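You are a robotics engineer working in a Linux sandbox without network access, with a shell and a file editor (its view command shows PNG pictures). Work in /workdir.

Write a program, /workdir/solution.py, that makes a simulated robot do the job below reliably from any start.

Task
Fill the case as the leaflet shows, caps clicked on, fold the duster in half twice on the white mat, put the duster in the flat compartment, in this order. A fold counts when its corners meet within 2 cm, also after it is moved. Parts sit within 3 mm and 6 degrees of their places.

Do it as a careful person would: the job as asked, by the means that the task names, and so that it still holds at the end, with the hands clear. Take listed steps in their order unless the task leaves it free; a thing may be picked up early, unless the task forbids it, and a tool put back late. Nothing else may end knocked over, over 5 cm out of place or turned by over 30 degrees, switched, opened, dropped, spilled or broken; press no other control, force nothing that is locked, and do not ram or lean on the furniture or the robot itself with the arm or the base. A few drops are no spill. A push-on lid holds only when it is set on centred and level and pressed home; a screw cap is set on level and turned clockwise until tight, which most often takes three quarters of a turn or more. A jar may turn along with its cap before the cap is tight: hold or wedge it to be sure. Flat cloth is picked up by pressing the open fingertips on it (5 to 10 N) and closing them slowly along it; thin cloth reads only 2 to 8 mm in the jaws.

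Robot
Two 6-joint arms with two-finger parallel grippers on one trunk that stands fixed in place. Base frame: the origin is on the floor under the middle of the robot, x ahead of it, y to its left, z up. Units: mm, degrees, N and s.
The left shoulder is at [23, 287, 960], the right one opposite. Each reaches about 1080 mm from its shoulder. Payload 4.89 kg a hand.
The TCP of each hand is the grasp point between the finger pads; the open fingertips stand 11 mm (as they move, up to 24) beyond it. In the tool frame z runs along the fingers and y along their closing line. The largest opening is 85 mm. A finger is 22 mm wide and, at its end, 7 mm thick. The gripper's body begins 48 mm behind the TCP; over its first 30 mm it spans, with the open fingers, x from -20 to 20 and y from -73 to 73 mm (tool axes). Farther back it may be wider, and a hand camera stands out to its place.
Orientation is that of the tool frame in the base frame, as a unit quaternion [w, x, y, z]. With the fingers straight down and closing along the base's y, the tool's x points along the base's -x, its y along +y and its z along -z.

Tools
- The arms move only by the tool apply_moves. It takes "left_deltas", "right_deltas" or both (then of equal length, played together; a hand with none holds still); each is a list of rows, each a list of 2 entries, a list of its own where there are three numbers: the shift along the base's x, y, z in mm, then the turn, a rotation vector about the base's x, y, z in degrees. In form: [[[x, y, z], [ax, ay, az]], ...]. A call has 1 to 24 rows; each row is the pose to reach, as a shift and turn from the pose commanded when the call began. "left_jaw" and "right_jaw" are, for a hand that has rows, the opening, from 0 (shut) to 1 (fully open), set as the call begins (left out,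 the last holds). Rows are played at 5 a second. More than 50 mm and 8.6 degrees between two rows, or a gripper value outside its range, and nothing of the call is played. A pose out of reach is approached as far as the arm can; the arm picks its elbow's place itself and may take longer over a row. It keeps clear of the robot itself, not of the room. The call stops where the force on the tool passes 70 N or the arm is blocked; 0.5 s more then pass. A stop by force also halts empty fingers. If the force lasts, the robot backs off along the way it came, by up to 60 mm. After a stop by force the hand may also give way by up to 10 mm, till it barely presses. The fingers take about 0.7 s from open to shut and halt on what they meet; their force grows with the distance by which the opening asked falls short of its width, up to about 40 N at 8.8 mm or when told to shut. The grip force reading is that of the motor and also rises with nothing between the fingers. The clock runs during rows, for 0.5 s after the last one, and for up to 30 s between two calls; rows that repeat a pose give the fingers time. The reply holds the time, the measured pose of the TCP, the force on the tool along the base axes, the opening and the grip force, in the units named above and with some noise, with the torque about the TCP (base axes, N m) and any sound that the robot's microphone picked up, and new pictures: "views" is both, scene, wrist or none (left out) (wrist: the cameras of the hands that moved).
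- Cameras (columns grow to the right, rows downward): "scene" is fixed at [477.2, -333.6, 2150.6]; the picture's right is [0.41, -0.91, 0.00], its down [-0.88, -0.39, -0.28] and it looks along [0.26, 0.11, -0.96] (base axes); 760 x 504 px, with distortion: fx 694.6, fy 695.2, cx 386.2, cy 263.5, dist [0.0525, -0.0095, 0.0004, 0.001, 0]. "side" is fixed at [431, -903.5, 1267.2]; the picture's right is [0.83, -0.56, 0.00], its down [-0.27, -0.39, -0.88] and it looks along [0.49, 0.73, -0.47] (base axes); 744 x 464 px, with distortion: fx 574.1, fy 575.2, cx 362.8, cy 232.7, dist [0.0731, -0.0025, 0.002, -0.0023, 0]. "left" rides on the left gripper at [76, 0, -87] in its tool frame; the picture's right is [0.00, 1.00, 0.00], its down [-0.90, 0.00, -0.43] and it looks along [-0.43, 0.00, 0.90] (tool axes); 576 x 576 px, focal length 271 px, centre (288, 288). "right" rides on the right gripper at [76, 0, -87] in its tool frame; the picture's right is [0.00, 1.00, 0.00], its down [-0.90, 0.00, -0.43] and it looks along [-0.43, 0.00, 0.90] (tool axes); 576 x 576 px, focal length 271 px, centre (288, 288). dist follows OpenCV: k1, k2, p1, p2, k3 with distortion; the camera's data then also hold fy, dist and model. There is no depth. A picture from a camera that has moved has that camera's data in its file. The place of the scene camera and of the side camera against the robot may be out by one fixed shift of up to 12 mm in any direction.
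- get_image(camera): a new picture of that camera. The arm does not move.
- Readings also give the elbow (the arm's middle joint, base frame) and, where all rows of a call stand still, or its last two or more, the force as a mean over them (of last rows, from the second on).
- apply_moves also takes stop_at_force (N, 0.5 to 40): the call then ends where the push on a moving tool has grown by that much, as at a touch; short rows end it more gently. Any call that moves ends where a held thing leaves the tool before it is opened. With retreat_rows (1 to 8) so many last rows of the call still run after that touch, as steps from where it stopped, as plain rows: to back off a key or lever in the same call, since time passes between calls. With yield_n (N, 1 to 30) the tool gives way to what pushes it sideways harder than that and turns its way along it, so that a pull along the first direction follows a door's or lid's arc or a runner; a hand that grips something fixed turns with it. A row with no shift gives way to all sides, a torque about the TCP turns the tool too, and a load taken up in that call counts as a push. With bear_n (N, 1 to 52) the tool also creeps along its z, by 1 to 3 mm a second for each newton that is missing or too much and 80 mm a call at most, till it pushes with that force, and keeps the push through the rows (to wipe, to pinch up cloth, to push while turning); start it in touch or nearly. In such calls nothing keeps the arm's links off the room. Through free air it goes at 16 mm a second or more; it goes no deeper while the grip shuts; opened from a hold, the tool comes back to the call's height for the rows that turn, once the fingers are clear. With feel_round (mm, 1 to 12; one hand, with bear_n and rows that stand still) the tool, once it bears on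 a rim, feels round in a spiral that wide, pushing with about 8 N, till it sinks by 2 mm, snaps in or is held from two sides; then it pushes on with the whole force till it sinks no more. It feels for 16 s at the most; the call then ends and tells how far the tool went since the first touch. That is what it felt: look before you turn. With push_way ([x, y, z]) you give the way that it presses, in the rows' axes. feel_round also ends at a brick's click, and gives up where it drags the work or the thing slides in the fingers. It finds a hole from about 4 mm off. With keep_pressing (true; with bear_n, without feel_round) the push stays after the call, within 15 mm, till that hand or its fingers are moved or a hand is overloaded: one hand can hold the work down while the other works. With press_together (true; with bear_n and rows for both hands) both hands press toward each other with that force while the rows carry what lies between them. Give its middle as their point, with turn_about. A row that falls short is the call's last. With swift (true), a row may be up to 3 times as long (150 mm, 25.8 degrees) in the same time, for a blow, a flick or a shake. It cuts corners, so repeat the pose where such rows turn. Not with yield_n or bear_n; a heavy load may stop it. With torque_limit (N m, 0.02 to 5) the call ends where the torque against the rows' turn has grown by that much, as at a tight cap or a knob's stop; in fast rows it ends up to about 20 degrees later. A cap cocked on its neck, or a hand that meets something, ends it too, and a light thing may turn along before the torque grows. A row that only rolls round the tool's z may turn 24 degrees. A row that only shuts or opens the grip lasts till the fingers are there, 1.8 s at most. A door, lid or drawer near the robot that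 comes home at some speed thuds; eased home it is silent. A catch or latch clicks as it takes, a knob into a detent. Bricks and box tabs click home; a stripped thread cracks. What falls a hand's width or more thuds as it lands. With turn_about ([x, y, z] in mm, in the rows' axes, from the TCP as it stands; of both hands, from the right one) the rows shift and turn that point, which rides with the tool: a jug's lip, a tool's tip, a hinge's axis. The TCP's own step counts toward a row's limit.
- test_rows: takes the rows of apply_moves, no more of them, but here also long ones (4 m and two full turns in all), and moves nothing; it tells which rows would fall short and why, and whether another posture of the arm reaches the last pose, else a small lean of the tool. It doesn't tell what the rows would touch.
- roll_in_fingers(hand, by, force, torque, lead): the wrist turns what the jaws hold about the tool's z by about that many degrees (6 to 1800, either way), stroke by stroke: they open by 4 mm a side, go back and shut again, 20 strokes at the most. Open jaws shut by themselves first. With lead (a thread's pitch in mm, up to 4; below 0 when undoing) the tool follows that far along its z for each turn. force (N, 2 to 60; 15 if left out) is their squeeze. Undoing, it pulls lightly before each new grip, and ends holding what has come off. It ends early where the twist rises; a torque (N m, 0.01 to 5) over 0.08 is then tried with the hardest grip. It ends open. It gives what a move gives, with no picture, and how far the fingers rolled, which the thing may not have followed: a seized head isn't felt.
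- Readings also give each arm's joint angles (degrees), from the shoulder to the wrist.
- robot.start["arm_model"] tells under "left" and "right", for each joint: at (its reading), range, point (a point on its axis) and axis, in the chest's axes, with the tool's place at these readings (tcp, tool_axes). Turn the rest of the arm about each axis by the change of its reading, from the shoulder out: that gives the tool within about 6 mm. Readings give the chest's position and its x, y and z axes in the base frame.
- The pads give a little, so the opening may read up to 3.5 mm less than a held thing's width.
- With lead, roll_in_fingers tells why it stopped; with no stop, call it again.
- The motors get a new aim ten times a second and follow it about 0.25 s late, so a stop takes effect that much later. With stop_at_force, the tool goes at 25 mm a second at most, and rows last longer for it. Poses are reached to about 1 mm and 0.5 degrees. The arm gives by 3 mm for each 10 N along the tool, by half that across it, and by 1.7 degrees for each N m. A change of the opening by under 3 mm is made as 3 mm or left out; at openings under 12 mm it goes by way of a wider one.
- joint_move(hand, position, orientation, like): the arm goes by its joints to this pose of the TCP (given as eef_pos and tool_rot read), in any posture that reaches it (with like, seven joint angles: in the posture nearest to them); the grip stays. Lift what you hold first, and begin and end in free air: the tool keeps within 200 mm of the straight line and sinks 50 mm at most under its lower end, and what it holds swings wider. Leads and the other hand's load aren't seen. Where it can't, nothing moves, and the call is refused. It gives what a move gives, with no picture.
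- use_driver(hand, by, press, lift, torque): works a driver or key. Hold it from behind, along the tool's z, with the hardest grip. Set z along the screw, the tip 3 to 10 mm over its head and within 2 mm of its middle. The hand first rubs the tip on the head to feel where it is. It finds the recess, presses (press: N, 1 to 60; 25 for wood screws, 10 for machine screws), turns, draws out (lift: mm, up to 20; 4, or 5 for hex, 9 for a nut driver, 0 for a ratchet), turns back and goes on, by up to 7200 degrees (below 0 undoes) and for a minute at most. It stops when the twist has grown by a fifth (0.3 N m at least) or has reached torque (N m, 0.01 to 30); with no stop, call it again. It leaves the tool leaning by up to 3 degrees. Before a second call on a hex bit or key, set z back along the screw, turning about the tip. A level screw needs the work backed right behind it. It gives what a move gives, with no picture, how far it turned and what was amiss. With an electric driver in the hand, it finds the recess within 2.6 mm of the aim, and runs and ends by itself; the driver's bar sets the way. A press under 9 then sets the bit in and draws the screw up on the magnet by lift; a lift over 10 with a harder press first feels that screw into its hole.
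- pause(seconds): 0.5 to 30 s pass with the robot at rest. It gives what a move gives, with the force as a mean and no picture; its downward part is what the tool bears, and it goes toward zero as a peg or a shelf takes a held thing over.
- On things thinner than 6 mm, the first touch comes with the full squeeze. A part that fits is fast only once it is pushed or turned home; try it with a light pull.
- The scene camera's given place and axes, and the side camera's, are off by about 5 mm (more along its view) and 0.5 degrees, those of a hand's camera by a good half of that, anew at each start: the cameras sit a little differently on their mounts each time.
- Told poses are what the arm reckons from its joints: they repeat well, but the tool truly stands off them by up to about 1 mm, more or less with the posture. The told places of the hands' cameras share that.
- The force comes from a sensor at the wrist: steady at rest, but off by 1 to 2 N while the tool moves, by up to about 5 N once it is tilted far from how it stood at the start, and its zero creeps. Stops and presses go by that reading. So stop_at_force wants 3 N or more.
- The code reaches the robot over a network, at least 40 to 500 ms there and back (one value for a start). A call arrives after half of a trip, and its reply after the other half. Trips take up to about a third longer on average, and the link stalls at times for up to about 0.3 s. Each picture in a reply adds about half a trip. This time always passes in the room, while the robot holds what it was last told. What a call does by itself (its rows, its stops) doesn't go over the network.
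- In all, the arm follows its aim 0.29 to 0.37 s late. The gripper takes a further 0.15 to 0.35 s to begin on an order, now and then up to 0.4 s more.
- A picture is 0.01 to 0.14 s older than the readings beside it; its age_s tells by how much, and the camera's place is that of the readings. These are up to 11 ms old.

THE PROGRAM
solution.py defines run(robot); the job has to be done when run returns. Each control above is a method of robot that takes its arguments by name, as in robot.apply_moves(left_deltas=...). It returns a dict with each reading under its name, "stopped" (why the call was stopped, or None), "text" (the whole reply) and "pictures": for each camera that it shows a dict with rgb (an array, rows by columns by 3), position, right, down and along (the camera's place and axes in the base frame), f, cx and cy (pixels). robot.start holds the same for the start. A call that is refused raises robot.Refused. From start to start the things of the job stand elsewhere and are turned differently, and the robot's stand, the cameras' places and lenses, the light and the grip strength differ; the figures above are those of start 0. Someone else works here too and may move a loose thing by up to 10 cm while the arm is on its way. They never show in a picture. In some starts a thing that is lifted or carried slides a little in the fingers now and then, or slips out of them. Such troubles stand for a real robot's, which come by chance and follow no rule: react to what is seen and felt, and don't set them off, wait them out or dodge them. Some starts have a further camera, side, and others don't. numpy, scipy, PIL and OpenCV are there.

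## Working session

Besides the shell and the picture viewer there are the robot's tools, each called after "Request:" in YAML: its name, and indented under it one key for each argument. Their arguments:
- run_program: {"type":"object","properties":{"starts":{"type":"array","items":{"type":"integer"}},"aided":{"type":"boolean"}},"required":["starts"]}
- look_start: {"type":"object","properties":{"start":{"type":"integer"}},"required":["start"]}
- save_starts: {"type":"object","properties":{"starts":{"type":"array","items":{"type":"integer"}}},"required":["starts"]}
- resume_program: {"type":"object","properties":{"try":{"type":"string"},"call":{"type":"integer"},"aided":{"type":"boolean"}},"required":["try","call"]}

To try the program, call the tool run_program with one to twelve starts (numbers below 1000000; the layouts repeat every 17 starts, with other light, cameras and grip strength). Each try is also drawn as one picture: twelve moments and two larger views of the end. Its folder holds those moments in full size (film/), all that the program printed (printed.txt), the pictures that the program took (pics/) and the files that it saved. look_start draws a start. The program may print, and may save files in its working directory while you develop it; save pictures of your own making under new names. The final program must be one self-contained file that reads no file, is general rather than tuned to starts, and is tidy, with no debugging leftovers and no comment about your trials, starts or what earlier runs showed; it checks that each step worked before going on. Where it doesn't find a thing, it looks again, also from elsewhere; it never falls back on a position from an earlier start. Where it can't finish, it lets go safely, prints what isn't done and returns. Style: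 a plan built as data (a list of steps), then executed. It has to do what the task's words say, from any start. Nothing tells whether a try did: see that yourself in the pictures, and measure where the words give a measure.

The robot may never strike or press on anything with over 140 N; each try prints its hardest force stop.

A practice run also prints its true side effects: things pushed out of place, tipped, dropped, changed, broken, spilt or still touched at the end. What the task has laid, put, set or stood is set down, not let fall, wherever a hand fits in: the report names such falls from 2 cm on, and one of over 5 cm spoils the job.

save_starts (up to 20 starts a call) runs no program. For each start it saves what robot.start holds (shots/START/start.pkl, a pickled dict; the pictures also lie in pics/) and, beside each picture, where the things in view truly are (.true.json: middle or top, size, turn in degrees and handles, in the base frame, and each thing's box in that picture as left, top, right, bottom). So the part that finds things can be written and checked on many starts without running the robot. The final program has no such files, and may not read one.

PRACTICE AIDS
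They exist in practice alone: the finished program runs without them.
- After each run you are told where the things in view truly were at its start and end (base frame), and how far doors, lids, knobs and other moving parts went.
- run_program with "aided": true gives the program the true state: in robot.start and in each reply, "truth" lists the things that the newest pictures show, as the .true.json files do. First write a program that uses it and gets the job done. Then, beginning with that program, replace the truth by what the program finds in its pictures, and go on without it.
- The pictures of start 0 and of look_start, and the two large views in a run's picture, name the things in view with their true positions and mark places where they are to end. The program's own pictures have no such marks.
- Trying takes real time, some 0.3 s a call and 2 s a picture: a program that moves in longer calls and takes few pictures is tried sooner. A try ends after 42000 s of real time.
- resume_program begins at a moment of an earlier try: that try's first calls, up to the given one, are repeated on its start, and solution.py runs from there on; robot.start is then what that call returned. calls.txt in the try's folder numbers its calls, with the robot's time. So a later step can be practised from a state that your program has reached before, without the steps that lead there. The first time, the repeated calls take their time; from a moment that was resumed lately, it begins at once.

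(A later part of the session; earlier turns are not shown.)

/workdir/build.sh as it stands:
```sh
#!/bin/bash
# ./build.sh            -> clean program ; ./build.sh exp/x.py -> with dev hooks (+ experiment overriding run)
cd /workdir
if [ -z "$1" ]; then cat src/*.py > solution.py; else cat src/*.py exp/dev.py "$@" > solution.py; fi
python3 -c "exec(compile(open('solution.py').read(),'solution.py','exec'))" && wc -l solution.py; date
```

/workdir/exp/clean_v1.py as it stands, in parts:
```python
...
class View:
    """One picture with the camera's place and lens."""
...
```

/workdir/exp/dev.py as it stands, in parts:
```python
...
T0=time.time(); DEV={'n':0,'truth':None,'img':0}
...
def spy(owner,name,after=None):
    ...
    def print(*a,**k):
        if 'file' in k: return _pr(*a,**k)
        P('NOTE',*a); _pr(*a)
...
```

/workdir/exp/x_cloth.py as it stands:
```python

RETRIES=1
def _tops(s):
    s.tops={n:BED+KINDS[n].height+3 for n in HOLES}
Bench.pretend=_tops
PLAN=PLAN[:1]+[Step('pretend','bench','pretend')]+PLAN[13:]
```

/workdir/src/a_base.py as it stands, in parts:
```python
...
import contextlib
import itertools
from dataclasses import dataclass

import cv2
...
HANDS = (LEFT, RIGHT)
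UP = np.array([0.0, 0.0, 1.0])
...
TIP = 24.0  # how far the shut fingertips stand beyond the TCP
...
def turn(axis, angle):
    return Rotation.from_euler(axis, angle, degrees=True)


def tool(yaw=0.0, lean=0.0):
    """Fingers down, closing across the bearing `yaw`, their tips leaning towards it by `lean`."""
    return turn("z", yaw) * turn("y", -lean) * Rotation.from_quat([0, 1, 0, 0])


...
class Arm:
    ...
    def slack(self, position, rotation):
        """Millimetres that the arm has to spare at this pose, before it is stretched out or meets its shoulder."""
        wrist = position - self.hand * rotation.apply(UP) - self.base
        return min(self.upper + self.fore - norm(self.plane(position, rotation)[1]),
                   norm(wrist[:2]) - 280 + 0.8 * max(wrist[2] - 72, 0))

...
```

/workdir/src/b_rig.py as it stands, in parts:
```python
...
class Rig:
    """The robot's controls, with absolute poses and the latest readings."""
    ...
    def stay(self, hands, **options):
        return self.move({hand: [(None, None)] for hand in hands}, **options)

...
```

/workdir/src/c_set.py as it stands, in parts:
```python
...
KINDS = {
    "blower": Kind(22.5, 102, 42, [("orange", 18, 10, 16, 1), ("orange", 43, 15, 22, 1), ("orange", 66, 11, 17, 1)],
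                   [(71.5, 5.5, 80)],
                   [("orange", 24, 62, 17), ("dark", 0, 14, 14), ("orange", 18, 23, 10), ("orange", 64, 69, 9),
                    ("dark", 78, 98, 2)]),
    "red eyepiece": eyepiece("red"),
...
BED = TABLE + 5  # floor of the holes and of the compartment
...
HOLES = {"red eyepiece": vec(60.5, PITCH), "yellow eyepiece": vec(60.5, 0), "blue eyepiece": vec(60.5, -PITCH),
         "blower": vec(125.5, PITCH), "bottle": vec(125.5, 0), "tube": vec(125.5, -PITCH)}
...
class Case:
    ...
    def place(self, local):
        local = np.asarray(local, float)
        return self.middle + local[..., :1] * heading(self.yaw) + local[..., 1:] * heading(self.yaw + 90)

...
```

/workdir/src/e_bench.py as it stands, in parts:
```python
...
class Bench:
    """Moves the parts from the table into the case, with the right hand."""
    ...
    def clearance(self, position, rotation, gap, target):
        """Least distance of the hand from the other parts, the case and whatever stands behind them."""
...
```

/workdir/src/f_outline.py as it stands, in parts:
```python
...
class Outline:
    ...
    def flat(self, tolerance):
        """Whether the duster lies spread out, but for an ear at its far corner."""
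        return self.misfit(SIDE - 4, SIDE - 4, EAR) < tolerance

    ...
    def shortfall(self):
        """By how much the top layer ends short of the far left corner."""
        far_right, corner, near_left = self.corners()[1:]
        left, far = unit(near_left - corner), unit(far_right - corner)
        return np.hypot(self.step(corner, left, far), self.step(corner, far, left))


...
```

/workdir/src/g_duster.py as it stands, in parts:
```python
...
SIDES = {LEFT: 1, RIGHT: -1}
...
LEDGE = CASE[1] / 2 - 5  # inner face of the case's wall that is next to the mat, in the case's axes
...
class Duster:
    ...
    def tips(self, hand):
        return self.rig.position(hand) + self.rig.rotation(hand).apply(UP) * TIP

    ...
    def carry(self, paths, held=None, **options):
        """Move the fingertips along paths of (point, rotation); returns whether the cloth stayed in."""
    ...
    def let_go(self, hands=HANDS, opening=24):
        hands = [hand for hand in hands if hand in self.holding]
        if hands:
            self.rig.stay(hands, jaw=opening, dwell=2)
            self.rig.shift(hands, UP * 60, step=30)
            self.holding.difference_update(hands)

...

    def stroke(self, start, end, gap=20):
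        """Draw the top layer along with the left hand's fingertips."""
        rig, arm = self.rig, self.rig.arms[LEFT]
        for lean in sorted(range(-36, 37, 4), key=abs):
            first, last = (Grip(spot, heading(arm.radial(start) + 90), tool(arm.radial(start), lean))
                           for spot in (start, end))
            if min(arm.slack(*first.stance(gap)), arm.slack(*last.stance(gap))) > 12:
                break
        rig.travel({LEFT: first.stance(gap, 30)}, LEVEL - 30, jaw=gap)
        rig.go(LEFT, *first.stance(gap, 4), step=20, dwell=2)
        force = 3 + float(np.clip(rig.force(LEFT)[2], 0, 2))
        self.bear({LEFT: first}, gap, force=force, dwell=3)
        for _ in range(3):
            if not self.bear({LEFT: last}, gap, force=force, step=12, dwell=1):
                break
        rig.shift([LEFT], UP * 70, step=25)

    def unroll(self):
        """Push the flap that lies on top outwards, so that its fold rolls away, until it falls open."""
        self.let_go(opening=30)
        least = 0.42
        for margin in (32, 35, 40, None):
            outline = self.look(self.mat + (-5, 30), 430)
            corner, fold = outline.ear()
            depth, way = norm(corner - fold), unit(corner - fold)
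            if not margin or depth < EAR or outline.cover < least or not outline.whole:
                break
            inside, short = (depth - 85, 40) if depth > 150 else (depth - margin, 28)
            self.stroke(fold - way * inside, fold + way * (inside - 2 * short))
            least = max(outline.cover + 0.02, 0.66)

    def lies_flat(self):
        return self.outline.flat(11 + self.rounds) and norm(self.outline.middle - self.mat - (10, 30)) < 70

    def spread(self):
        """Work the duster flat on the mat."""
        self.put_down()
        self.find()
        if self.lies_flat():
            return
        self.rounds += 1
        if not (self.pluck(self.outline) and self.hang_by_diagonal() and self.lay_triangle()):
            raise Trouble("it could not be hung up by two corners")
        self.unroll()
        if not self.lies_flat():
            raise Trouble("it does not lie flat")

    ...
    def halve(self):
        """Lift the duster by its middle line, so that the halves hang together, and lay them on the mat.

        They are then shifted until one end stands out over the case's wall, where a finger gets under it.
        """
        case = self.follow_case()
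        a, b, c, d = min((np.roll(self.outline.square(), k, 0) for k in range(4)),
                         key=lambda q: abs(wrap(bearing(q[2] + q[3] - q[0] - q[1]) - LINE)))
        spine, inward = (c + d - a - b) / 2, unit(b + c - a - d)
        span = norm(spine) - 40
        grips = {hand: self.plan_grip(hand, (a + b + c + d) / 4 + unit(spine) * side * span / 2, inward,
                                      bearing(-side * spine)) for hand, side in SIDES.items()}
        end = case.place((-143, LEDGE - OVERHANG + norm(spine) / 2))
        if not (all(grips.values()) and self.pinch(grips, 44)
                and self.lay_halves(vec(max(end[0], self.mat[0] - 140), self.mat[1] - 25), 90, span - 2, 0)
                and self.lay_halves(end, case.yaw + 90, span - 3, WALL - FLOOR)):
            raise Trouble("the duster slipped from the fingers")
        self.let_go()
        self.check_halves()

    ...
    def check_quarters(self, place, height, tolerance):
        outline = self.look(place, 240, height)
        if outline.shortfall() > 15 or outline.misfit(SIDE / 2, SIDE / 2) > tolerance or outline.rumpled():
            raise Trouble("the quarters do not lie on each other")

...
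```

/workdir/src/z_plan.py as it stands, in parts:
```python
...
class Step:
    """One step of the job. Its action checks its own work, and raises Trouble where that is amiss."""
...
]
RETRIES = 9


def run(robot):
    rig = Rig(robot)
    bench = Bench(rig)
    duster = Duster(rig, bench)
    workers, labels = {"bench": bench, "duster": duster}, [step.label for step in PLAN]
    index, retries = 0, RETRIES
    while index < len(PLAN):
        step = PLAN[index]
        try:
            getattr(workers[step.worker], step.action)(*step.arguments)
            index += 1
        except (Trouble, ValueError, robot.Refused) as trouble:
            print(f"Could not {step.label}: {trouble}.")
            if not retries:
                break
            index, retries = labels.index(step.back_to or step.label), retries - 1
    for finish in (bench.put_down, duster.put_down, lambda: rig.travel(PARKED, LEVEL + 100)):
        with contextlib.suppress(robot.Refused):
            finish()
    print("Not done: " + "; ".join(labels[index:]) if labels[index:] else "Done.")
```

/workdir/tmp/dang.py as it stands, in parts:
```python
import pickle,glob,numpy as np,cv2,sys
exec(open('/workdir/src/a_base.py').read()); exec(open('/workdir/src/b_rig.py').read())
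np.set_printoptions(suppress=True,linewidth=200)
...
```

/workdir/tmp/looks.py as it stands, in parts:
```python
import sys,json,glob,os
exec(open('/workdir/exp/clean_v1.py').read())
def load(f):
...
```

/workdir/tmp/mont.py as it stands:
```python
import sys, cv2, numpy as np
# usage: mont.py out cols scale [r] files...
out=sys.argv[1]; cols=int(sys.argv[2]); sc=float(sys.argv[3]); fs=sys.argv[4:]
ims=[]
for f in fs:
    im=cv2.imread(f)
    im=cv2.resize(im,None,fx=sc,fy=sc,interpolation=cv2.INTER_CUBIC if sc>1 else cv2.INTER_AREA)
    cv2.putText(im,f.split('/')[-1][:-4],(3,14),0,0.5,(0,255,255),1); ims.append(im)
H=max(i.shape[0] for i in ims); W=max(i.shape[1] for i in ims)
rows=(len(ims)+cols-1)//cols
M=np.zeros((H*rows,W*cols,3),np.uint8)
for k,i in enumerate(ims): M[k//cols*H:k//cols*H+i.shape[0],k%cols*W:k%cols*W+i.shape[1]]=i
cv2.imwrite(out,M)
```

```bash
cd /workdir; python3 - <<'E'
s=open('src/g_duster.py').read()
def rep(a,b):
    global s
    assert s.count(a)==1,a
    s=s.replace(a,b)
rep('''    def stroke(self, start, end, gap=20):''','''    def tipped(self, hand, point):
        """A hand at a point, its fingertips leaning towards the robot as far as there is reach and room."""
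        for pitch in range(33, -21, -3):
            rotation = turn("y", pitch) * tool(-90 * SIDES[hand], 10)
            pose = point - rotation.apply(UP) * TIP, rotation
            if self.rig.arms[hand].slack(*pose) > 24 and self.bench.clearance(*pose, 24, self.mat + (190, 0)) > 12:
                break
        return point, rotation

    def drop_corners(self):
        """Tip the held corners outwards and brush them flat; one that stays on edge keeps the fold from rolling."""
        points = {hand: self.tips(hand) for hand in HANDS}
        self.carry({hand: [self.tipped(hand, point)] for hand, point in points.items()}, dwell=1)
        self.rig.stay(HANDS, jaw=24, dwell=2)
        self.carry({hand: [self.tipped(hand, point + (45, 0, -2))] for hand, point in points.items()}, step=12)
        self.let_go()

    def stroke(self, start, end, gap=20):''')
rep('''        self.let_go(opening=30)
        least = 0.42''','''        least = 0.42''')
rep('''        self.unroll()
''','''        self.drop_corners()
        self.unroll()
''')
rep('self.outline.flat(11 + self.rounds)','self.outline.flat(11 + min(self.rounds, 7))')
rep('case.place((-143, LEDGE','case.place((-133, LEDGE')
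rep('outline.shortfall() > 15','outline.shortfall() > 12')
open('src/g_duster.py','w').write(s)
s=open('src/z_plan.py').read()
rep('RETRIES = 9\n','RETRIES = 24\nPATIENCE = 36000  # seconds after which nothing is tried anew\n')
rep('index, retries = 0, RETRIES','index, retries, began = 0, RETRIES, time.monotonic()')
rep('if not retries:','if not retries or time.monotonic() - began > PATIENCE:')
open('src/z_plan.py','w').write(s)
s=open('src/a_base.py').read()
rep('import itertools\n','import itertools\nimport time\n')
open('src/a_base.py','w').write(s)
E
cat > exp/x_bound.py <<'E'

# dev only: hard real-time bound for a practice try
class Cut(BaseException): pass
_call2=Rig.call
def _bounded(s,control,**a):
    if time.time()-T0>HARD: raise Cut()
    return _call2(s,control,**a)
Rig.call=_bounded
_run=run
def run(robot):
    try: _run(robot)
    except Cut: print('CUT by the practice time bound')
E
cat > exp/x_a.py <<'E'

PATIENCE=1300; HARD=2100
def _tops(s):
    s.tops={n:BED+KINDS[n].height+3 for n in HOLES}
Bench.pretend=_tops
PLAN=PLAN[:1]+[Step('pretend','bench','pretend')]+PLAN[13:]
spy(Duster,'drop_corners')
E
./build.sh exp/x_cloth.py; ALL= python3 tmp/fake_air.py 0 1 3 6 8 11 16 2>&1 | grep -v put_down | cut -c1-400
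```

```text
2006 solution.py
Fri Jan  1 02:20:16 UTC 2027
start 0 [840. 150.] [ 743.  125. 1533.] time 179 let_go.r[31,73,0,9,1005,5,119] stroke.l[6,12,3,1,1005,99,128] lay_halves.r[35,72,8,3,1014,5,122] take_end.l[16,20,1,60,896,5,114] quarter.l[38,19,5,55,919,7,131]
start 1 [690. 300.] [ 640.  165. 1562.] time 180 let_go.r[25,62,0,13,1017,5,129] lay_halves.r[33,62,9,0,1014,5,129] take_end.l[104,54,7,41,918,4,112] quarter.l[143,48,6,41,941,6,135]
start 3 [440.  50.] [ 640.  130. 1562.] time 179 catch.r[40,58,13,49,971,99,272] let_go.r[87,74,0,14,1007,5,152] lay_halves.r[87,71,10,0,1014,5,154] take_end.l[19,72,4,25,918,4,108] quarter.l[55,68,6,45,940,6,179]
start 6 [540. 150.] [ 640.  150. 1562.] time 178 let_go.r[147,72,0,19,985,5,143] lay_halves.r[213,67,10,0,1014,5,143] take_end.l[57,64,6,33,918,4,109] quarter.l[99,59,6,44,941,6,150]
start 8 [790. 300.] [ 714.  157. 1535.] time 182 let_go.r[31,63,0,4,982,5,123] lay_halves.r[31,61,9,3,1010,5,119] take_end.l[73,38,6,49,918,4,105] quarter.l[101,38,6,44,941,6,121]
start 11 [790. 300.] [ 714.  157. 1535.] time 182 let_go.r[31,63,0,4,982,5,123] lay_halves.r[31,63,9,3,1010,5,120] take_end.l[63,48,8,44,918,4,107] quarter.l[95,42,6,42,941,6,127]
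start 16 [690. 200.] [ 640.  165. 1562.] time 179 let_go.r[68,68,0,14,1014,5,134] lay_halves.r[95,68,9,0,1014,5,134] take_end.l[35,58,7,38,918,4,107] quarter.l[72,53,6,44,941,6,140]
```

```bash
cd /workdir; ./build.sh exp/x_a.py exp/x_bound.py
```

```text
2019 solution.py
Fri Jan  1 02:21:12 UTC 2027
```

Request:
run_program:
  starts: [39,45,36]
  aided: true

```text
start 39: the program ran to its end; ended at 246 s after 108 calls; force stops 0; side effects: none; picture: runs/069_start39/film.png
truly, at the start (base frame, mm): eyepiece case middle [706.0, 8.0, 752.0], turned -91.0 degrees; red eyepiece middle [734.0, -131.0, 771.0], turned -99.0 degrees; yellow eyepiece middle [537.0, -158.0, 771.0], turned 73.0 degrees; blue eyepiece middle [600.0, -347.0, 771.0], turned -162.0 degrees; brass extender tube middle [621.0, -174.0, 779.0], turned -69.0 degrees; lens fluid bottle middle [660.0, -415.0, 780.0], turned -82.0 degrees; orange dust blower middle [797.0, -269.0, 791.0], turned 5.0 degrees; white eye cap middle [581.0, -244.0, 747.0], turned 66.0 degrees; white eye cap middle [672.0, -280.0, 747.0], turned -41.0 degrees; white eye cap middle [791.0, -343.0, 747.0], turned 142.0 degrees; green tube cap middle [887.0, -373.0, 747.0], turned -173.0 degrees; teal bottle cap middle [526.0, -374.0, 747.0], turned -104.0 degrees; duster middle [695.0, 292.0, 759.0], its own corners [[704.0, 370.0, 743.0], [727.0, 308.0, 745.0], [719.0, 171.0, 743.0], [706.0, 313.0, 778.0]], 19% lying open; white mat top [690.0, 300.0, 742.0], turned -90.0 degrees; flat compartment top [640.0, 9.0, 745.0], turned -91.0 degrees
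truly, at the end (base frame, mm): eyepiece case middle [706.0, 8.0, 752.0], turned -91.0 degrees; red eyepiece middle [734.0, -131.0, 771.0], turned -99.0 degrees; yellow eyepiece middle [537.0, -158.0, 771.0], turned 73.0 degrees; blue eyepiece middle [600.0, -347.0, 771.0], turned -162.0 degrees; brass extender tube middle [621.0, -174.0, 779.0], turned -69.0 degrees; lens fluid bottle middle [660.0, -415.0, 780.0], turned -82.0 degrees; orange dust blower middle [797.0, -269.0, 791.0], turned 5.0 degrees; white eye cap middle [581.0, -244.0, 747.0], turned 66.0 degrees; white eye cap middle [672.0, -280.0, 747.0], turned -41.0 degrees; white eye cap middle [791.0, -343.0, 747.0], turned 142.0 degrees; green tube cap middle [887.0, -373.0, 747.0], turned -173.0 degrees; teal bottle cap middle [526.0, -374.0, 747.0], turned -104.0 degrees; duster middle [639.0, 359.0, 754.0], its own corners [[550.0, 346.0, 743.0], [530.0, 365.0, 743.0], [693.0, 268.0, 746.0], [785.0, 336.0, 751.0]], 29% lying open; white mat top [690.0, 300.0, 742.0], turned -90.0 degrees; flat compartment top [640.0, 9.0, 745.0], turned -91.0 degrees
Could not spread the duster: it could not be hung up by two corners.
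Not done: spread the duster; fold the duster in half; fold it in half again; put it in the compartment

start 45: the program ran to its end; ended at 312 s after 135 calls; force stops 0; side effects: none; picture: runs/069_start45/film.png
truly, at the start (base frame, mm): eyepiece case middle [770.0, 9.0, 752.0], turned -89.0 degrees; red eyepiece middle [849.0, -280.0, 771.0], turned 157.0 degrees; yellow eyepiece middle [827.0, -176.0, 771.0], turned -127.0 degrees; blue eyepiece middle [717.0, -276.0, 771.0], turned -16.0 degrees; brass extender tube middle [884.0, -412.0, 779.0], turned 15.0 degrees; lens fluid bottle middle [653.0, -278.0, 780.0], turned -25.0 degrees; orange dust blower middle [690.0, -204.0, 791.0], turned -51.0 degrees; white eye cap middle [619.0, -221.0, 747.0], turned -13.0 degrees; white eye cap middle [673.0, -416.0, 747.0], turned 161.0 degrees; white eye cap middle [760.0, -378.0, 747.0], turned -67.0 degrees; green tube cap middle [936.0, -279.0, 747.0], turned -129.0 degrees; teal bottle cap middle [617.0, -153.0, 747.0], turned -75.0 degrees; duster middle [761.0, 274.0, 761.0], its own corners [[726.0, 353.0, 743.0], [768.0, 281.0, 742.0], [838.0, 182.0, 743.0], [731.0, 239.0, 759.0]], 19% lying open; white mat top [790.0, 300.0, 742.0], turned -90.0 degrees; flat compartment top [704.0, 8.0, 745.0], turned -89.0 degrees
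truly, at the end (base frame, mm): eyepiece case middle [770.0, 9.0, 752.0], turned -89.0 degrees; red eyepiece middle [849.0, -280.0, 771.0], turned 157.0 degrees; yellow eyepiece middle [827.0, -176.0, 771.0], turned -127.0 degrees; blue eyepiece middle [717.0, -276.0, 771.0], turned -16.0 degrees; brass extender tube middle [884.0, -412.0, 779.0], turned 15.0 degrees; lens fluid bottle middle [653.0, -278.0, 780.0], turned -25.0 degrees; orange dust blower middle [690.0, -204.0, 791.0], turned -51.0 degrees; white eye cap middle [619.0, -221.0, 747.0], turned -13.0 degrees; white eye cap middle [673.0, -416.0, 747.0], turned 161.0 degrees; white eye cap middle [760.0, -378.0, 747.0], turned -67.0 degrees; green tube cap middle [936.0, -279.0, 747.0], turned -129.0 degrees; teal bottle cap middle [617.0, -153.0, 747.0], turned -75.0 degrees; duster middle [788.0, 329.0, 747.0], its own corners [[784.0, 152.0, 746.0], [629.0, 319.0, 744.0], [803.0, 521.0, 750.0], [764.0, 325.0, 743.0]], 59% lying open; white mat top [790.0, 300.0, 742.0], turned -90.0 degrees; flat compartment top [704.0, 8.0, 745.0], turned -89.0 degrees
Could not spread the duster: it does not lie flat.
Could not spread the duster: it does not lie flat.
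Not done: spread the duster; fold the duster in half; fold it in half again; put it in the compartment

start 36: the program ran to its end; ended at 328 s after 176 calls; force stops 0; side effects: lens cloth is still touched; picture: runs/069_start36/film.png
truly, at the start (base frame, mm): eyepiece case middle [764.0, -46.0, 752.0], turned -93.0 degrees; red eyepiece middle [867.0, -246.0, 771.0], turned 109.0 degrees; yellow eyepiece middle [614.0, -194.0, 771.0], turned 170.0 degrees; blue eyepiece middle [718.0, -220.0, 771.0], turned -8.0 degrees; brass extender tube middle [647.0, -425.0, 779.0], turned 129.0 degrees; lens fluid bottle middle [716.0, -460.0, 780.0], turned -49.0 degrees; orange dust blower middle [796.0, -255.0, 791.0], turned 131.0 degrees; white eye cap middle [867.0, -346.0, 747.0], turned 74.0 degrees; white eye cap middle [803.0, -464.0, 747.0], turned -20.0 degrees; white eye cap middle [957.0, -351.0, 747.0], turned -157.0 degrees; green tube cap middle [676.0, -324.0, 747.0], turned 45.0 degrees; teal bottle cap middle [584.0, -329.0, 747.0], turned 177.0 degrees; duster middle [703.0, 275.0, 757.0], its own corners [[679.0, 369.0, 743.0], [696.0, 294.0, 742.0], [772.0, 164.0, 743.0], [765.0, 194.0, 743.0]], 22% lying open; white mat top [740.0, 250.0, 742.0], turned -90.0 degrees; flat compartment top [698.0, -43.0, 745.0], turned -93.0 degrees
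truly, at the end (base frame, mm): eyepiece case middle [764.0, -46.0, 752.0], turned -93.0 degrees; red eyepiece middle [867.0, -246.0, 771.0], turned 109.0 degrees; yellow eyepiece middle [614.0, -194.0, 771.0], turned 170.0 degrees; blue eyepiece middle [718.0, -220.0, 771.0], turned -8.0 degrees; brass extender tube middle [647.0, -425.0, 779.0], turned 129.0 degrees; lens fluid bottle middle [716.0, -460.0, 780.0], turned -49.0 degrees; orange dust blower middle [796.0, -255.0, 791.0], turned 131.0 degrees; white eye cap middle [867.0, -346.0, 747.0], turned 74.0 degrees; white eye cap middle [803.0, -464.0, 747.0], turned -20.0 degrees; white eye cap middle [957.0, -351.0, 747.0], turned -157.0 degrees; green tube cap middle [676.0, -324.0, 747.0], turned 45.0 degrees; teal bottle cap middle [584.0, -329.0, 747.0], turned 177.0 degrees; duster middle [783.0, 223.0, 844.0], its own corners [[797.0, 360.0, 786.0], [779.0, 359.0, 782.0], [767.0, 96.0, 780.0], [789.0, 93.0, 783.0]], 11% lying open; white mat top [740.0, 250.0, 742.0], turned -90.0 degrees; flat compartment top [698.0, -43.0, 745.0], turned -93.0 degrees; eyepiece leaflet middle [1093.0, -83.0, 873.0], turned -92.0 degrees
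Could not spread the duster: it does not lie flat.
CUT by the practice time bound
```

```bash
cd /workdir; ./build.sh; N=99 C=7 S=0.4 python3 tmp/sum.py 069 | cut -c1-330; ls runs/069_start36 | head -50
```

```text
1862 solution.py
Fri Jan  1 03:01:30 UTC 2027
== 069_start36
 locate_mat
spread [o022 0.21]
 pluck (True, 'L2/44')
   o037 len 235 end [ -50 -30 -228] bearing -50 true 0 [-3 54 19]  catch (False, 19, '', 'R0/34', [-13, 1, 25])
   o050 len 231 end [ -41 -28 -226] bearing -50 true 0 [-15 48 17]  catch (True, 39, '', 'R1.6/44', [-8, 0, -23])
   o064 len 341 end [ 60 3 -336] bearing -55 true 2 [-2 0 -2]  catch (True, 19, '', 'L1.6/45', [18, 0, 2])
   o079 len 362 end [ 1 -48 -358] bearing -80 true 0 [-12 -3 -3]  catch (True, 19, 'tent', 'R1.6/45', [4, -0, -17])
NOTE level span 336 [[7, -198, -1], [-2, -9, -172], [-48, 186, 0], [-42, -1, -180]]
lay_triangle drop_corners unroll [o094 0.47] stroke [o101 0.64]
NOTE Could not spread the duster: it does not lie flat.
spread [o103 0.64] L1.6/45(0.1 0)
 pluck (True, 'L1.6/45')
   o120 len 239 end [ 12 -9 -239] bearing 30 true 3 [-3 -2 -3]  catch (True, 19, '', 'R1.6/44', [15, -1, -5])
   o134 len 358 end [ 5 59 -353] bearing 40 true 1 [-5 -0 -0]  catch (True, 19, 'tent', 'L1.6/45', [17, -1, 0])
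NOTE level span 336 [[-49, -5, -176], [-52, 187, 0], [24, 3, -169], [21, -194, 0]]
lay_triangle drop_corners unroll [o149 0.51] stroke [o156 0.76] stroke [o163 0.92] [267,256,262,270] gaps [4,7,49,3]  [[-100,3,4],[6,2,3],[0,1,2],[11,-2,1]] mis7.4
halve L1.6/45(-0.1 0) R1.6/44(-0.2 0) lay_halves
NOTE CUT by the practice time bound
== 069_start39
 locate_mat
spread [o022 0.18]
 pluck (True, 'L1.9/37')
   o037 len 281 end [ -1 -7 -281] bearing -50 true 1 [14 5 -1]  catch (True, 19, '', 'R1.9/37', [25, -0, 14])
   o051 len 278 end [ -38 9 -275] bearing 75 true 3 [63 62 16]  catch (True, 19, '', 'L8.9/37', [37, 45, 72])
   o065 len 280 end [ 5 -28 -278] bearing -10 true 1 [ 0 0 -0]  catch (True, 19, 'tent', 'R1.9/36', [17, -1, 3])
   o079 len 271 end [ -15 36 -268] bearing 85 true 3 [ 58 -37 16]  catch (True, 19, 'tent', 'L1.9/37', [17, -59, 40])
   o093 len 270 end [ -16 -29 -268] bearing -30 true 1 [ 7 0 -2]  catch (True, 19, 'tent', 'R1.9/37', [22, 0, 7])
NOTE Could not spread the duster: it could not be hung up by two corners.
NOTE Not done: spread the duster; fold the duster in half; fold it in half again; put it in the compartment
== 069_start45
 locate_mat
spread [o022 0.18]
 pluck (True, 'L1.5/36')
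   o034 len 311 end [ 21 -35 -309] bearing 65 true 1 [-3 -4 -3]  catch (True, 19, '', 'R1.5/36', [13, -0, -8])
   o048 len 346 end [ 41 42 -341] bearing -40 true 3 [-3 1 -1]  catch (True, 19, 'tent', 'L1.5/36', [18, -0, 1])
NOTE level span 324 [[-25, 2, -174], [15, -191, 0], [21, -5, -168], [-46, 181, 0]]
lay_triangle drop_corners unroll [o064 0.48] stroke [o071 0.69] stroke [o078 0.77]
NOTE Could not spread the duster: it does not lie flat.
spread [o080 0.77] L1.9/33(-0.1 0)
 pluck (True, 'L1.9/32')
   o097 len 226 end [ 9 -14 -226] bearing 65 true 0 [-2 2 -0]  catch (True, 19, '', 'R1.5/36', [16, 0, -1])
   o111 len 359 end [ -15 26 -358] bearing -65 true 2 [-5 1 -2]  catch (True, 19, 'tent', 'L1.5/36', [10, 0, -16])
NOTE level span 336 [[22, -194, 0], [-12, 6, -168], [-63, 186, 1], [-31, 6, -165]]
lay_triangle drop_corners unroll [o127 0.49] stroke [o134 0.58]
NOTE Could not spread the duster: it does not lie flat.
NOTE Not done: spread the duster; fold the duster in half; fold it in half again; put it in the compartment
calls.txt
d037.pkl
d050.pkl
d064.pkl
d079.pkl
d120.pkl
d134.pkl
film
film.png
log.txt
o022.pkl
o022.png
o037.png
o050.png
o064.png
o079.png
o094.pkl
o094.png
o101.pkl
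o101.png
o103.pkl
o103.png
o120.png
o134.png
o149.pkl
o149.png
o156.pkl
o156.png
o163.pkl
o163.png
pics
printed.txt
solution.py
```

View /workdir/tmp/m.png

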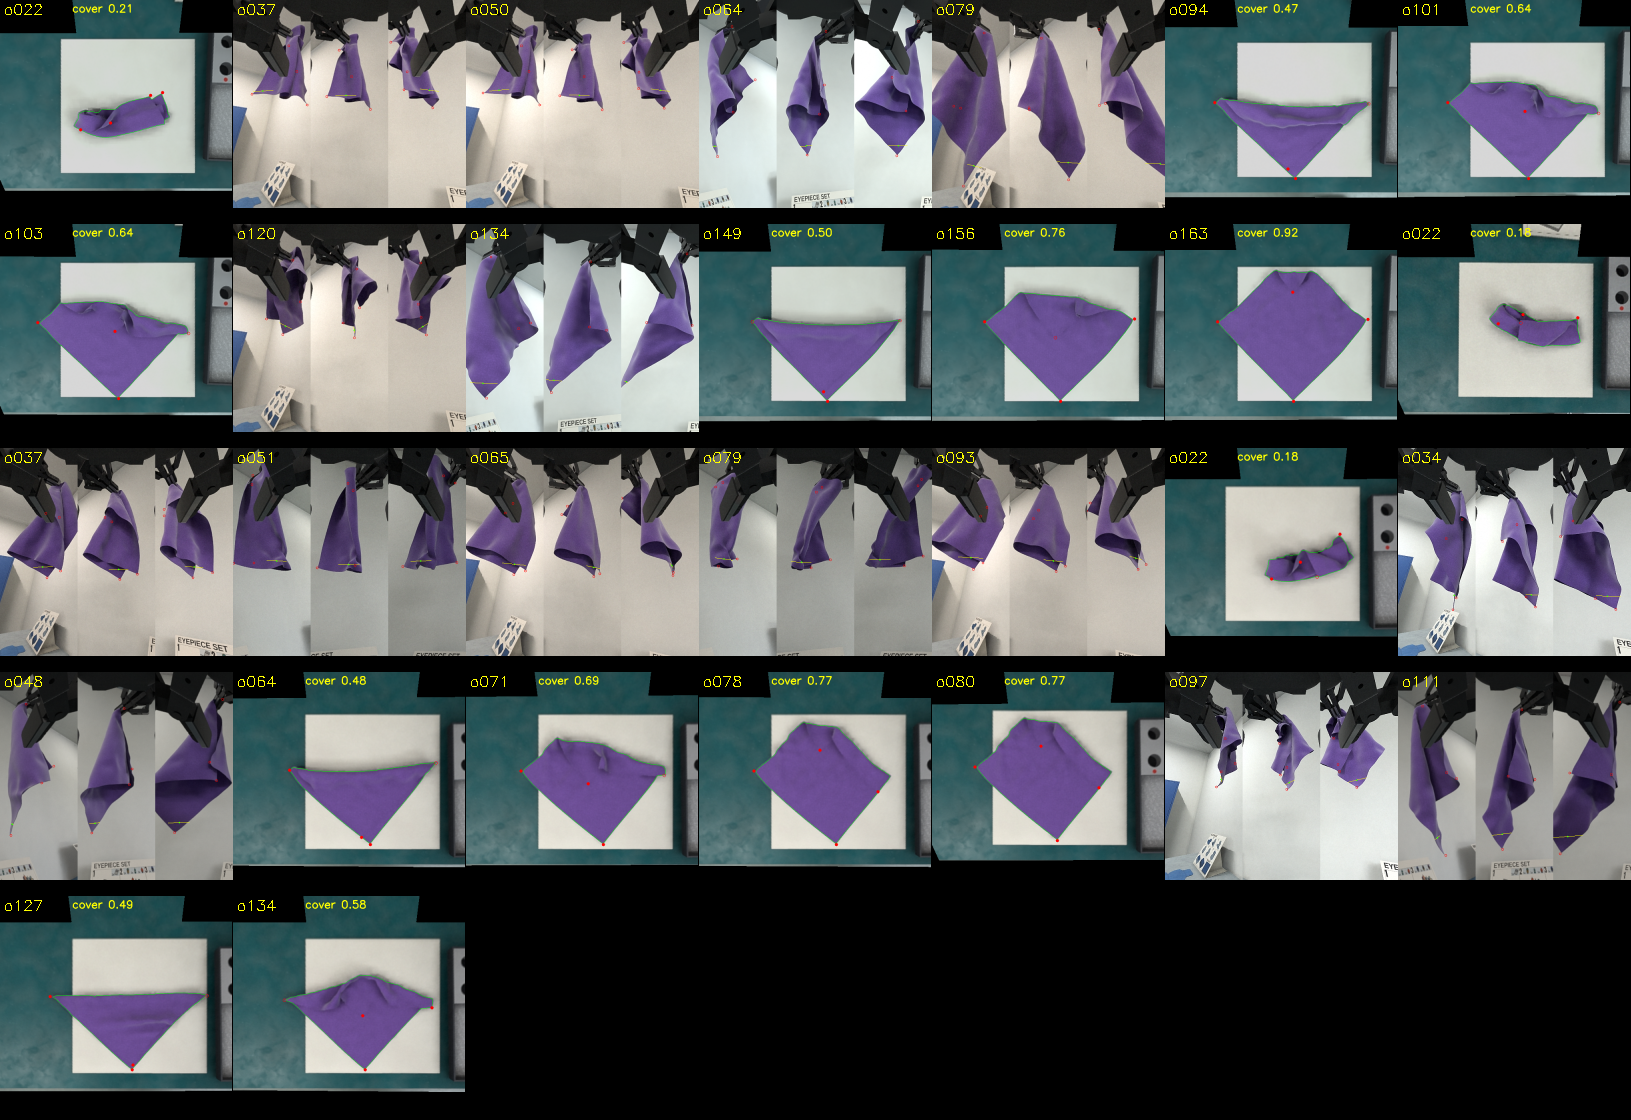

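```bash
cd /workdir; for k in 36 45; do echo == $k; grep -E "lay_triangle|drop_corners|let_go|look|stroke" runs/069_start$k/log.txt | grep -v "=====" | cut -c1-210 | head -34; done
cat > tmp/zc.py <<'E'
import sys,json,glob,os,pickle
exec(open('/workdir/exp/clean_v1.py').read())
def load(f):
    j=json.load(open(f[:-4]+'.json')); j['rgb']=cv2.imread(f)[:,:,::-1].copy(); return View(j,np.zeros(6),True)
ims=[]
for a in sys.argv[1:]:
    r,k,n=a.split('/'); d=pickle.load(open('/workdir/runs/%s_start%s/o%03d.pkl'%(r,k,int(n)),'rb'))
    g=d['rgb'].astype(np.float32); g=g[340-110:340+110][:,:0] if 0 else g
    g=g.transpose(1,0,2)[::-1,::-1][340-100:340+130,340-215:340+215]
    g=cv2.resize(g,None,fx=2.2,fy=2.2,interpolation=cv2.INTER_CUBIC)
    m=np.median(g.mean(-1)[(g[...,2]>g[...,1]*1.3)]); im=np.clip((g/m-0.25)*190,0,255).astype(np.uint8)[...,::-1].copy()
    cv2.putText(im,a,(5,25),0,0.8,(0,0,255),2); ims.append(im)
    print(a,None if d['true'] is None else d['true'].round().astype(int).tolist())
while len(ims)%2: ims.append(ims[0]*0)
cv2.imwrite('/workdir/tmp/m.png',np.vstack([np.hstack(ims[i:i+2]) for i in range(0,len(ims),2)]))
E
python3 tmp/zc.py 069/36/94 069/36/101 069/36/149 069/36/156 069/45/64 069/45/71 069/45/127 069/45/134
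```

```text
== 36
#21 t=35 r=86 look/_bounded  l[ 757.8  250.8 1053.2] F[0 0 0] g85.2/0 r[ 300.6 -680.4 1079.8] F[ 0  0 -1] g85.2/0 [[679,369,743],[696,294,742],[772,164,743],[765,194,743]] 0.22 z798 
#22 t=35 r=87 look/_bounded get_image [[679,369,743],[696,294,742],[772,164,743],[765,194,743]] 0.22 z798 
#89 t=168 r=1052 drop_corners/_bounded  l[752.1 454.8 780.1] F[1 0 0] g23.6/0 r[744.8 110.3 783. ] F[0 0 0] g24.4/0 [[736,104,798],[567,274,742],[750,476,754],[591,293,744]] 0.45 z802 
#91 t=170 r=1067 let_go/_bounded  l[797.  455.1 778.6] F[0 0 0] g23.6/0 r[785.2 110.3 781.8] F[0 0 1] g24.4/0 [[779,109,768],[567,274,742],[757,476,742],[591,293,744]] 0.49 z774 
#92 t=171 r=1072 let_go/_bounded  l[797.3 456.  837.4] F[ 1  0 -1] g23.6/0 r[785.4 110.4 841.1] F[1 0 0] g24.4/0 [[753,91,752],[567,274,742],[757,476,742],[591,293,744]] 0.50 z771 
#93 t=177 r=1083 look/_bounded  l[ 764.7  279.8 1083. ] F[0 0 0] g85.2/0 r[ 299.7 -679.6 1079.7] F[0 0 0] g84.8/0 [[754,91,753],[567,274,742],[757,476,742],[591,293,744]] 0.50 z771 
#94 t=177 r=1085 look/_bounded get_image [[754,91,753],[567,274,742],[757,476,742],[591,293,744]] 0.50 z771 
#95 t=179 r=1089 stroke/_bounded  l[635.2 314.2 797.2] F[1 0 1] g20.0/0 [[754,91,753],[567,274,742],[757,476,742],[591,293,744]] 0.50 z771 
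#96 t=181 r=1093 stroke/_bounded  l[635.7 313.1 769.9] F[0 0 0] g20.0/0 [[753,91,752],[567,274,741],[757,476,742],[591,293,744]] 0.50 z771 
#99 t=187 r=1130 stroke/_bounded  l[782.1 299.3 837. ] F[ 0  1 -1] g20.0/0 [[730,99,747],[567,274,742],[757,476,741],[735,283,744]] 0.65 z780 
#100 t=189 r=1135 look/_bounded  l[ 765.1  280.8 1082.9] F[0 0 0] g85.2/0 r[ 299.3 -680.4 1079.8] F[0 0 0] g84.8/0 [[730,99,747],[567,274,742],[757,476,741],[735,283,744]] 0.65 z780 
#101 t=189 r=1136 look/_bounded get_image [[730,99,747],[567,274,742],[757,476,741],[735,283,744]] 0.65 z780 
#102 t=190 r=1138 look/_bounded  l[ 758.1  251.1 1052.7] F[0 0 0] g85.2/0 r[ 300.5 -679.9 1080.1] F[0 0 0] g84.8/0 [[730,99,747],[567,274,742],[757,476,741],[735,283,744]] 0.65 z780 
#103 t=190 r=1139 look/_bounded get_image [[730,99,747],[567,274,742],[757,476,741],[735,283,744]] 0.65 z780 
#144 t=270 r=1866 drop_corners/_bounded  l[752.1 455.3 779.8] F[1 0 0] g23.6/0 r[744.3 110.3 782.7] F[0 0 0] g24.4/0 [[592,294,745],[751,466,777],[570,279,744],[749,95,770]] 0.49 z789 
#146 t=273 r=1884 let_go/_bounded  l[796.3 454.3 778.9] F[0 0 0] g23.6/0 r[785.5 110.5 782.4] F[1 0 0] g24.4/0 [[594,290,745],[769,467,748],[570,279,744],[777,101,761]] 0.52 z774 
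#147 t=274 r=1891 let_go/_bounded  l[796.5 454.3 838.8] F[1 0 0] g23.6/0 r[785.3 110.9 842.3] F[1 0 0] g24.4/0 [[594,289,745],[769,467,748],[570,279,744],[772,98,757]] 0.52 z771 
#148 t=279 r=1900 look/_bounded  l[ 765.3  280.2 1082.4] F[0 1 0] g85.2/0 r[ 299.8 -679.8 1079.9] F[ 0 -1  0] g85.2/0 [[594,289,745],[769,467,748],[570,279,744],[772,98,757]] 0.52 z771 
#149 t=279 r=1901 look/_bounded get_image [[594,289,745],[769,467,748],[570,279,744],[772,98,757]] 0.52 z771 
#150 t=282 r=1905 stroke/_bounded  l[652.3 281.3 796.8] F[0 0 1] g20.0/0 [[594,289,745],[769,467,748],[570,279,744],[772,98,757]] 0.52 z771 
#151 t=283 r=1909 stroke/_bounded  l[652.6 280.8 769.8] F[0 0 0] g20.0/0 [[594,289,745],[769,467,748],[570,279,744],[771,98,757]] 0.52 z771 
#154 t=289 r=1942 stroke/_bounded  l[789.  281.4 837. ] F[1 0 0] g20.0/0 [[729,292,747],[769,469,745],[570,279,744],[776,94,743]] 0.76 z776 
#155 t=291 r=1946 look/_bounded  l[ 765.   281.1 1083.5] F[1 0 0] g85.2/0 r[ 300.2 -680.2 1080.1] F[0 0 0] g85.2/0 [[729,292,747],[769,469,745],[570,279,744],[776,94,743]] 0.76 z776 
#156 t=291 r=1947 look/_bounded get_image [[729,292,747],[769,469,745],[570,279,744],[776,94,743]] 0.76 z776 
#157 t=294 r=1951 stroke/_bounded  l[749.5 302.9 795.4] F[0 0 1] g20.4/0 [[729,292,747],[769,469,745],[570,279,744],[776,94,743]] 0.76 z776 
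#158 t=295 r=1955 stroke/_bounded  l[749.1 302.8 770.1] F[1 0 1] g20.4/0 [[729,292,745],[769,469,745],[570,279,744],[776,94,743]] 0.76 z776 
#161 t=301 r=1990 stroke/_bounded  l[863.6 290.2 836.4] F[0 0 0] g20.4/0 [[843,281,746],[769,469,745],[570,279,744],[775,93,743]] 0.91 z768 
#162 t=303 r=1994 look/_bounded  l[ 765.3  281.1 1083.1] F[0 0 0] g85.2/0 r[ 300.1 -680.1 1080.1] F[ 0  0 -1] g85.2/0 [[843,281,746],[769,469,745],[570,279,744],[775,93,743]] 0.91 z768 
#163 t=303 r=1995 look/_bounded get_image [[843,281,746],[769,469,745],[570,279,744],[775,93,743]] 0.91 z768 
== 45
#21 t=43 r=104 look/_bounded  l[ 808.4  299.9 1053.3] F[0 0 0] g85.1/0 r[ 300.  -680.6 1079.9] F[0 1 0] g85.1/0 [[726,353,743],[768,281,742],[838,182,743],[731,239,759]] 0.19 z803 
#22 t=43 r=106 look/_bounded get_image [[726,353,743],[768,281,742],[838,182,743],[731,239,759]] 0.19 z803 
#58 t=135 r=811 drop_corners/_bounded  l[801.3 497.9 779.9] F[0 0 1] g23.6/0 r[786.2 166.5 783.3] F[0 0 0] g23.6/0 [[637,350,743],[783,144,779],[622,324,743],[804,509,771]] 0.46 z788 
#60 t=139 r=830 let_go/_bounded  l[842.6 498.8 779.9] F[0 0 1] g23.6/0 r[827.6 166.7 780.6] F[0 1 0] g23.6/0 [[643,338,743],[830,152,778],[626,314,743],[821,508,745]] 0.48 z783 
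#61 t=140 r=838 let_go/_bounded  l[842.6 498.8 840.1] F[0 0 0] g23.6/0 r[827.6 166.9 840.8] F[0 1 0] g23.6/0 [[650,328,744],[836,142,764],[632,306,743],[818,508,746]] 0.49 z774 
#62 t=145 r=846 look/_bounded  l[829.  417.7 982. ] F[0 0 0] g85.1/0 r[ 576.6 -237.9  980.6] F[0 1 0] g85.1/0 [[650,328,744],[836,142,764],[632,306,743],[818,508,746]] 0.49 z774 
#63 t=149 r=854 look/_bounded  l[ 814.3  330.3 1082.6] F[0 0 0] g85.1/0 r[ 301.  -679.4 1080.1] F[0 0 0] g85.1/0 [[650,328,744],[836,142,764],[632,306,743],[818,508,746]] 0.49 z774 
#64 t=149 r=856 look/_bounded get_image [[650,328,744],[836,142,764],[632,306,743],[818,508,746]] 0.49 z774 
#65 t=152 r=862 stroke/_bounded  l[708.4 323.9 795.9] F[-1  0  1] g19.8/0 [[650,328,744],[836,142,764],[632,306,743],[818,508,746]] 0.49 z774 
#66 t=154 r=867 stroke/_bounded  l[706.8 324.8 770.8] F[0 0 0] g19.8/0 [[650,328,744],[836,142,764],[632,306,743],[818,508,746]] 0.49 z774 
#69 t=161 r=905 stroke/_bounded  l[842.4 336.5 836.4] F[ 0  0 -1] g19.8/0 [[784,344,743],[805,154,756],[632,306,743],[816,512,741]] 0.69 z777 
#70 t=164 r=910 look/_bounded  l[ 815.4  329.7 1083.2] F[0 0 0] g85.1/0 r[ 299.8 -680.1 1080.1] F[0 0 0] g85.1/0 [[784,344,743],[805,154,756],[632,306,743],[816,512,741]] 0.69 z777 
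#71 t=164 r=912 look/_bounded get_image [[784,344,743],[805,154,756],[632,306,743],[816,512,741]] 0.69 z777 
#72 t=167 r=917 stroke/_bounded  l[815.8 358.6 795.9] F[0 0 1] g20.5/0 [[784,344,743],[805,154,756],[632,306,743],[816,512,741]] 0.69 z777 
#73 t=169 r=922 stroke/_bounded  l[815.9 357.6 770.5] F[0 0 1] g20.5/0 [[784,344,743],[805,154,756],[632,306,743],[816,512,741]] 0.69 z777 
#76 t=175 r=962 stroke/_bounded  l[906.  353.2 836.3] F[ 0  0 -1] g20.5/0 [[868,347,743],[764,202,744],[632,306,743],[816,512,741]] 0.77 z766 
#77 t=178 r=969 look/_bounded  l[ 815.2  329.4 1082.5] F[0 0 0] g85.1/0 r[ 299.9 -680.1 1080.1] F[0 0 0] g85.1/0 [[868,347,743],[764,202,744],[632,306,743],[816,512,741]] 0.77 z766 
#78 t=178 r=971 look/_bounded get_image [[868,347,743],[764,202,744],[632,306,743],[816,512,741]] 0.77 z766 
#79 t=180 r=975 look/_bounded  l[ 808.   300.2 1052.9] F[0 0 0] g85.1/0 r[ 299.7 -679.8 1079.5] F[0 1 0] g85.1/0 [[868,347,743],[764,202,744],[632,306,743],[816,512,741]] 0.77 z766 
#80 t=180 r=977 look/_bounded get_image [[868,347,743],[764,202,744],[632,306,743],[816,512,741]] 0.77 z766 
#121 t=281 r=1873 drop_corners/_bounded  l[801.1 503.8 780.6] F[0 0 1] g23.6/0 r[787.3 159.8 783.3] F[0 1 0] g24.3/0 [[775,145,777],[620,337,744],[801,503,785],[632,333,744]] 0.49 z785 
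#123 t=285 r=1891 let_go/_bounded  l[842.3 504.6 779.7] F[-1  0  1] g23.6/0 r[828.1 159.2 781.3] F[ 0  1 -1] g24.3/0 [[820,144,769],[626,323,744],[814,524,741],[638,321,744]] 0.50 z778 
#124 t=286 r=1900 let_go/_bounded  l[842.5 503.8 839. ] F[0 0 0] g23.6/0 r[828.7 159.2 840.6] F[ 0  1 -1] g24.3/0 [[815,132,754],[629,319,744],[812,524,742],[641,317,744]] 0.51 z761 
#125 t=290 r=1906 look/_bounded  l[828.8 417.5 986.9] F[0 0 0] g85.1/0 r[ 564.  -260.4  985. ] F[ 0  1 -1] g85.1/0 [[814,132,755],[629,319,744],[812,524,742],[641,317,744]] 0.51 z761 
#126 t=293 r=1911 look/_bounded  l[ 814.8  330.1 1083.6] F[0 0 0] g85.1/0 r[ 299.8 -679.9 1080.3] F[0 1 0] g85.1/0 [[814,132,755],[629,319,744],[812,524,742],[641,317,744]] 0.51 z761 
#127 t=293 r=1912 look/_bounded get_image [[814,132,755],[629,319,744],[812,524,742],[641,317,744]] 0.51 z761 
#128 t=297 r=1919 stroke/_bounded  l[715.1 303.2 795.7] F[0 0 1] g19.8/0 [[814,132,755],[629,319,744],[812,524,742],[641,317,744]] 0.51 z761 
#129 t=298 r=1925 stroke/_bounded  l[714.8 303.  770.6] F[0 0 0] g19.8/0 [[814,132,755],[629,319,744],[812,524,742],[641,318,744]] 0.51 z761 
#132 t=305 r=1966 stroke/_bounded  l[837.9 313.1 836.6] F[0 0 0] g19.8/0 [[784,152,746],[629,319,744],[803,521,750],[764,325,743]] 0.59 z776 
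#133 t=308 r=1970 look/_bounded  l[ 815.4  329.7 1082.7] F[0 0 0] g84.7/0 r[ 299.8 -680.2 1080.2] F[0 1 0] g85.1/0 [[784,152,746],[629,319,744],[803,521,750],[764,325,743]] 0.59 z776 
#134 t=308 r=1972 look/_bounded get_image [[784,152,746],[629,319,744],[803,521,750],[764,325,743]] 0.59 z776 
069/36/94 [[754, 91, 753], [567, 274, 742], [757, 476, 742], [591, 293, 744]]
069/36/101 [[730, 99, 747], [567, 274, 742], [757, 476, 741], [735, 283, 744]]
069/36/149 [[594, 289, 745], [769, 467, 748], [570, 279, 744], [772, 98, 757]]
069/36/156 [[729, 292, 747], [769, 469, 745], [570, 279, 744], [776, 94, 743]]
069/45/64 [[650, 328, 744], [836, 142, 764], [632, 306, 743], [818, 508, 746]]
069/45/71 [[784, 344, 743], [805, 154, 756], [632, 306, 743], [816, 512, 741]]
069/45/127 [[814, 132, 755], [629, 319, 744], [812, 524, 742], [641, 317, 744]]
069/45/134 [[784, 152, 746], [629, 319, 744], [803, 521, 750], [764, 325, 743]]
```

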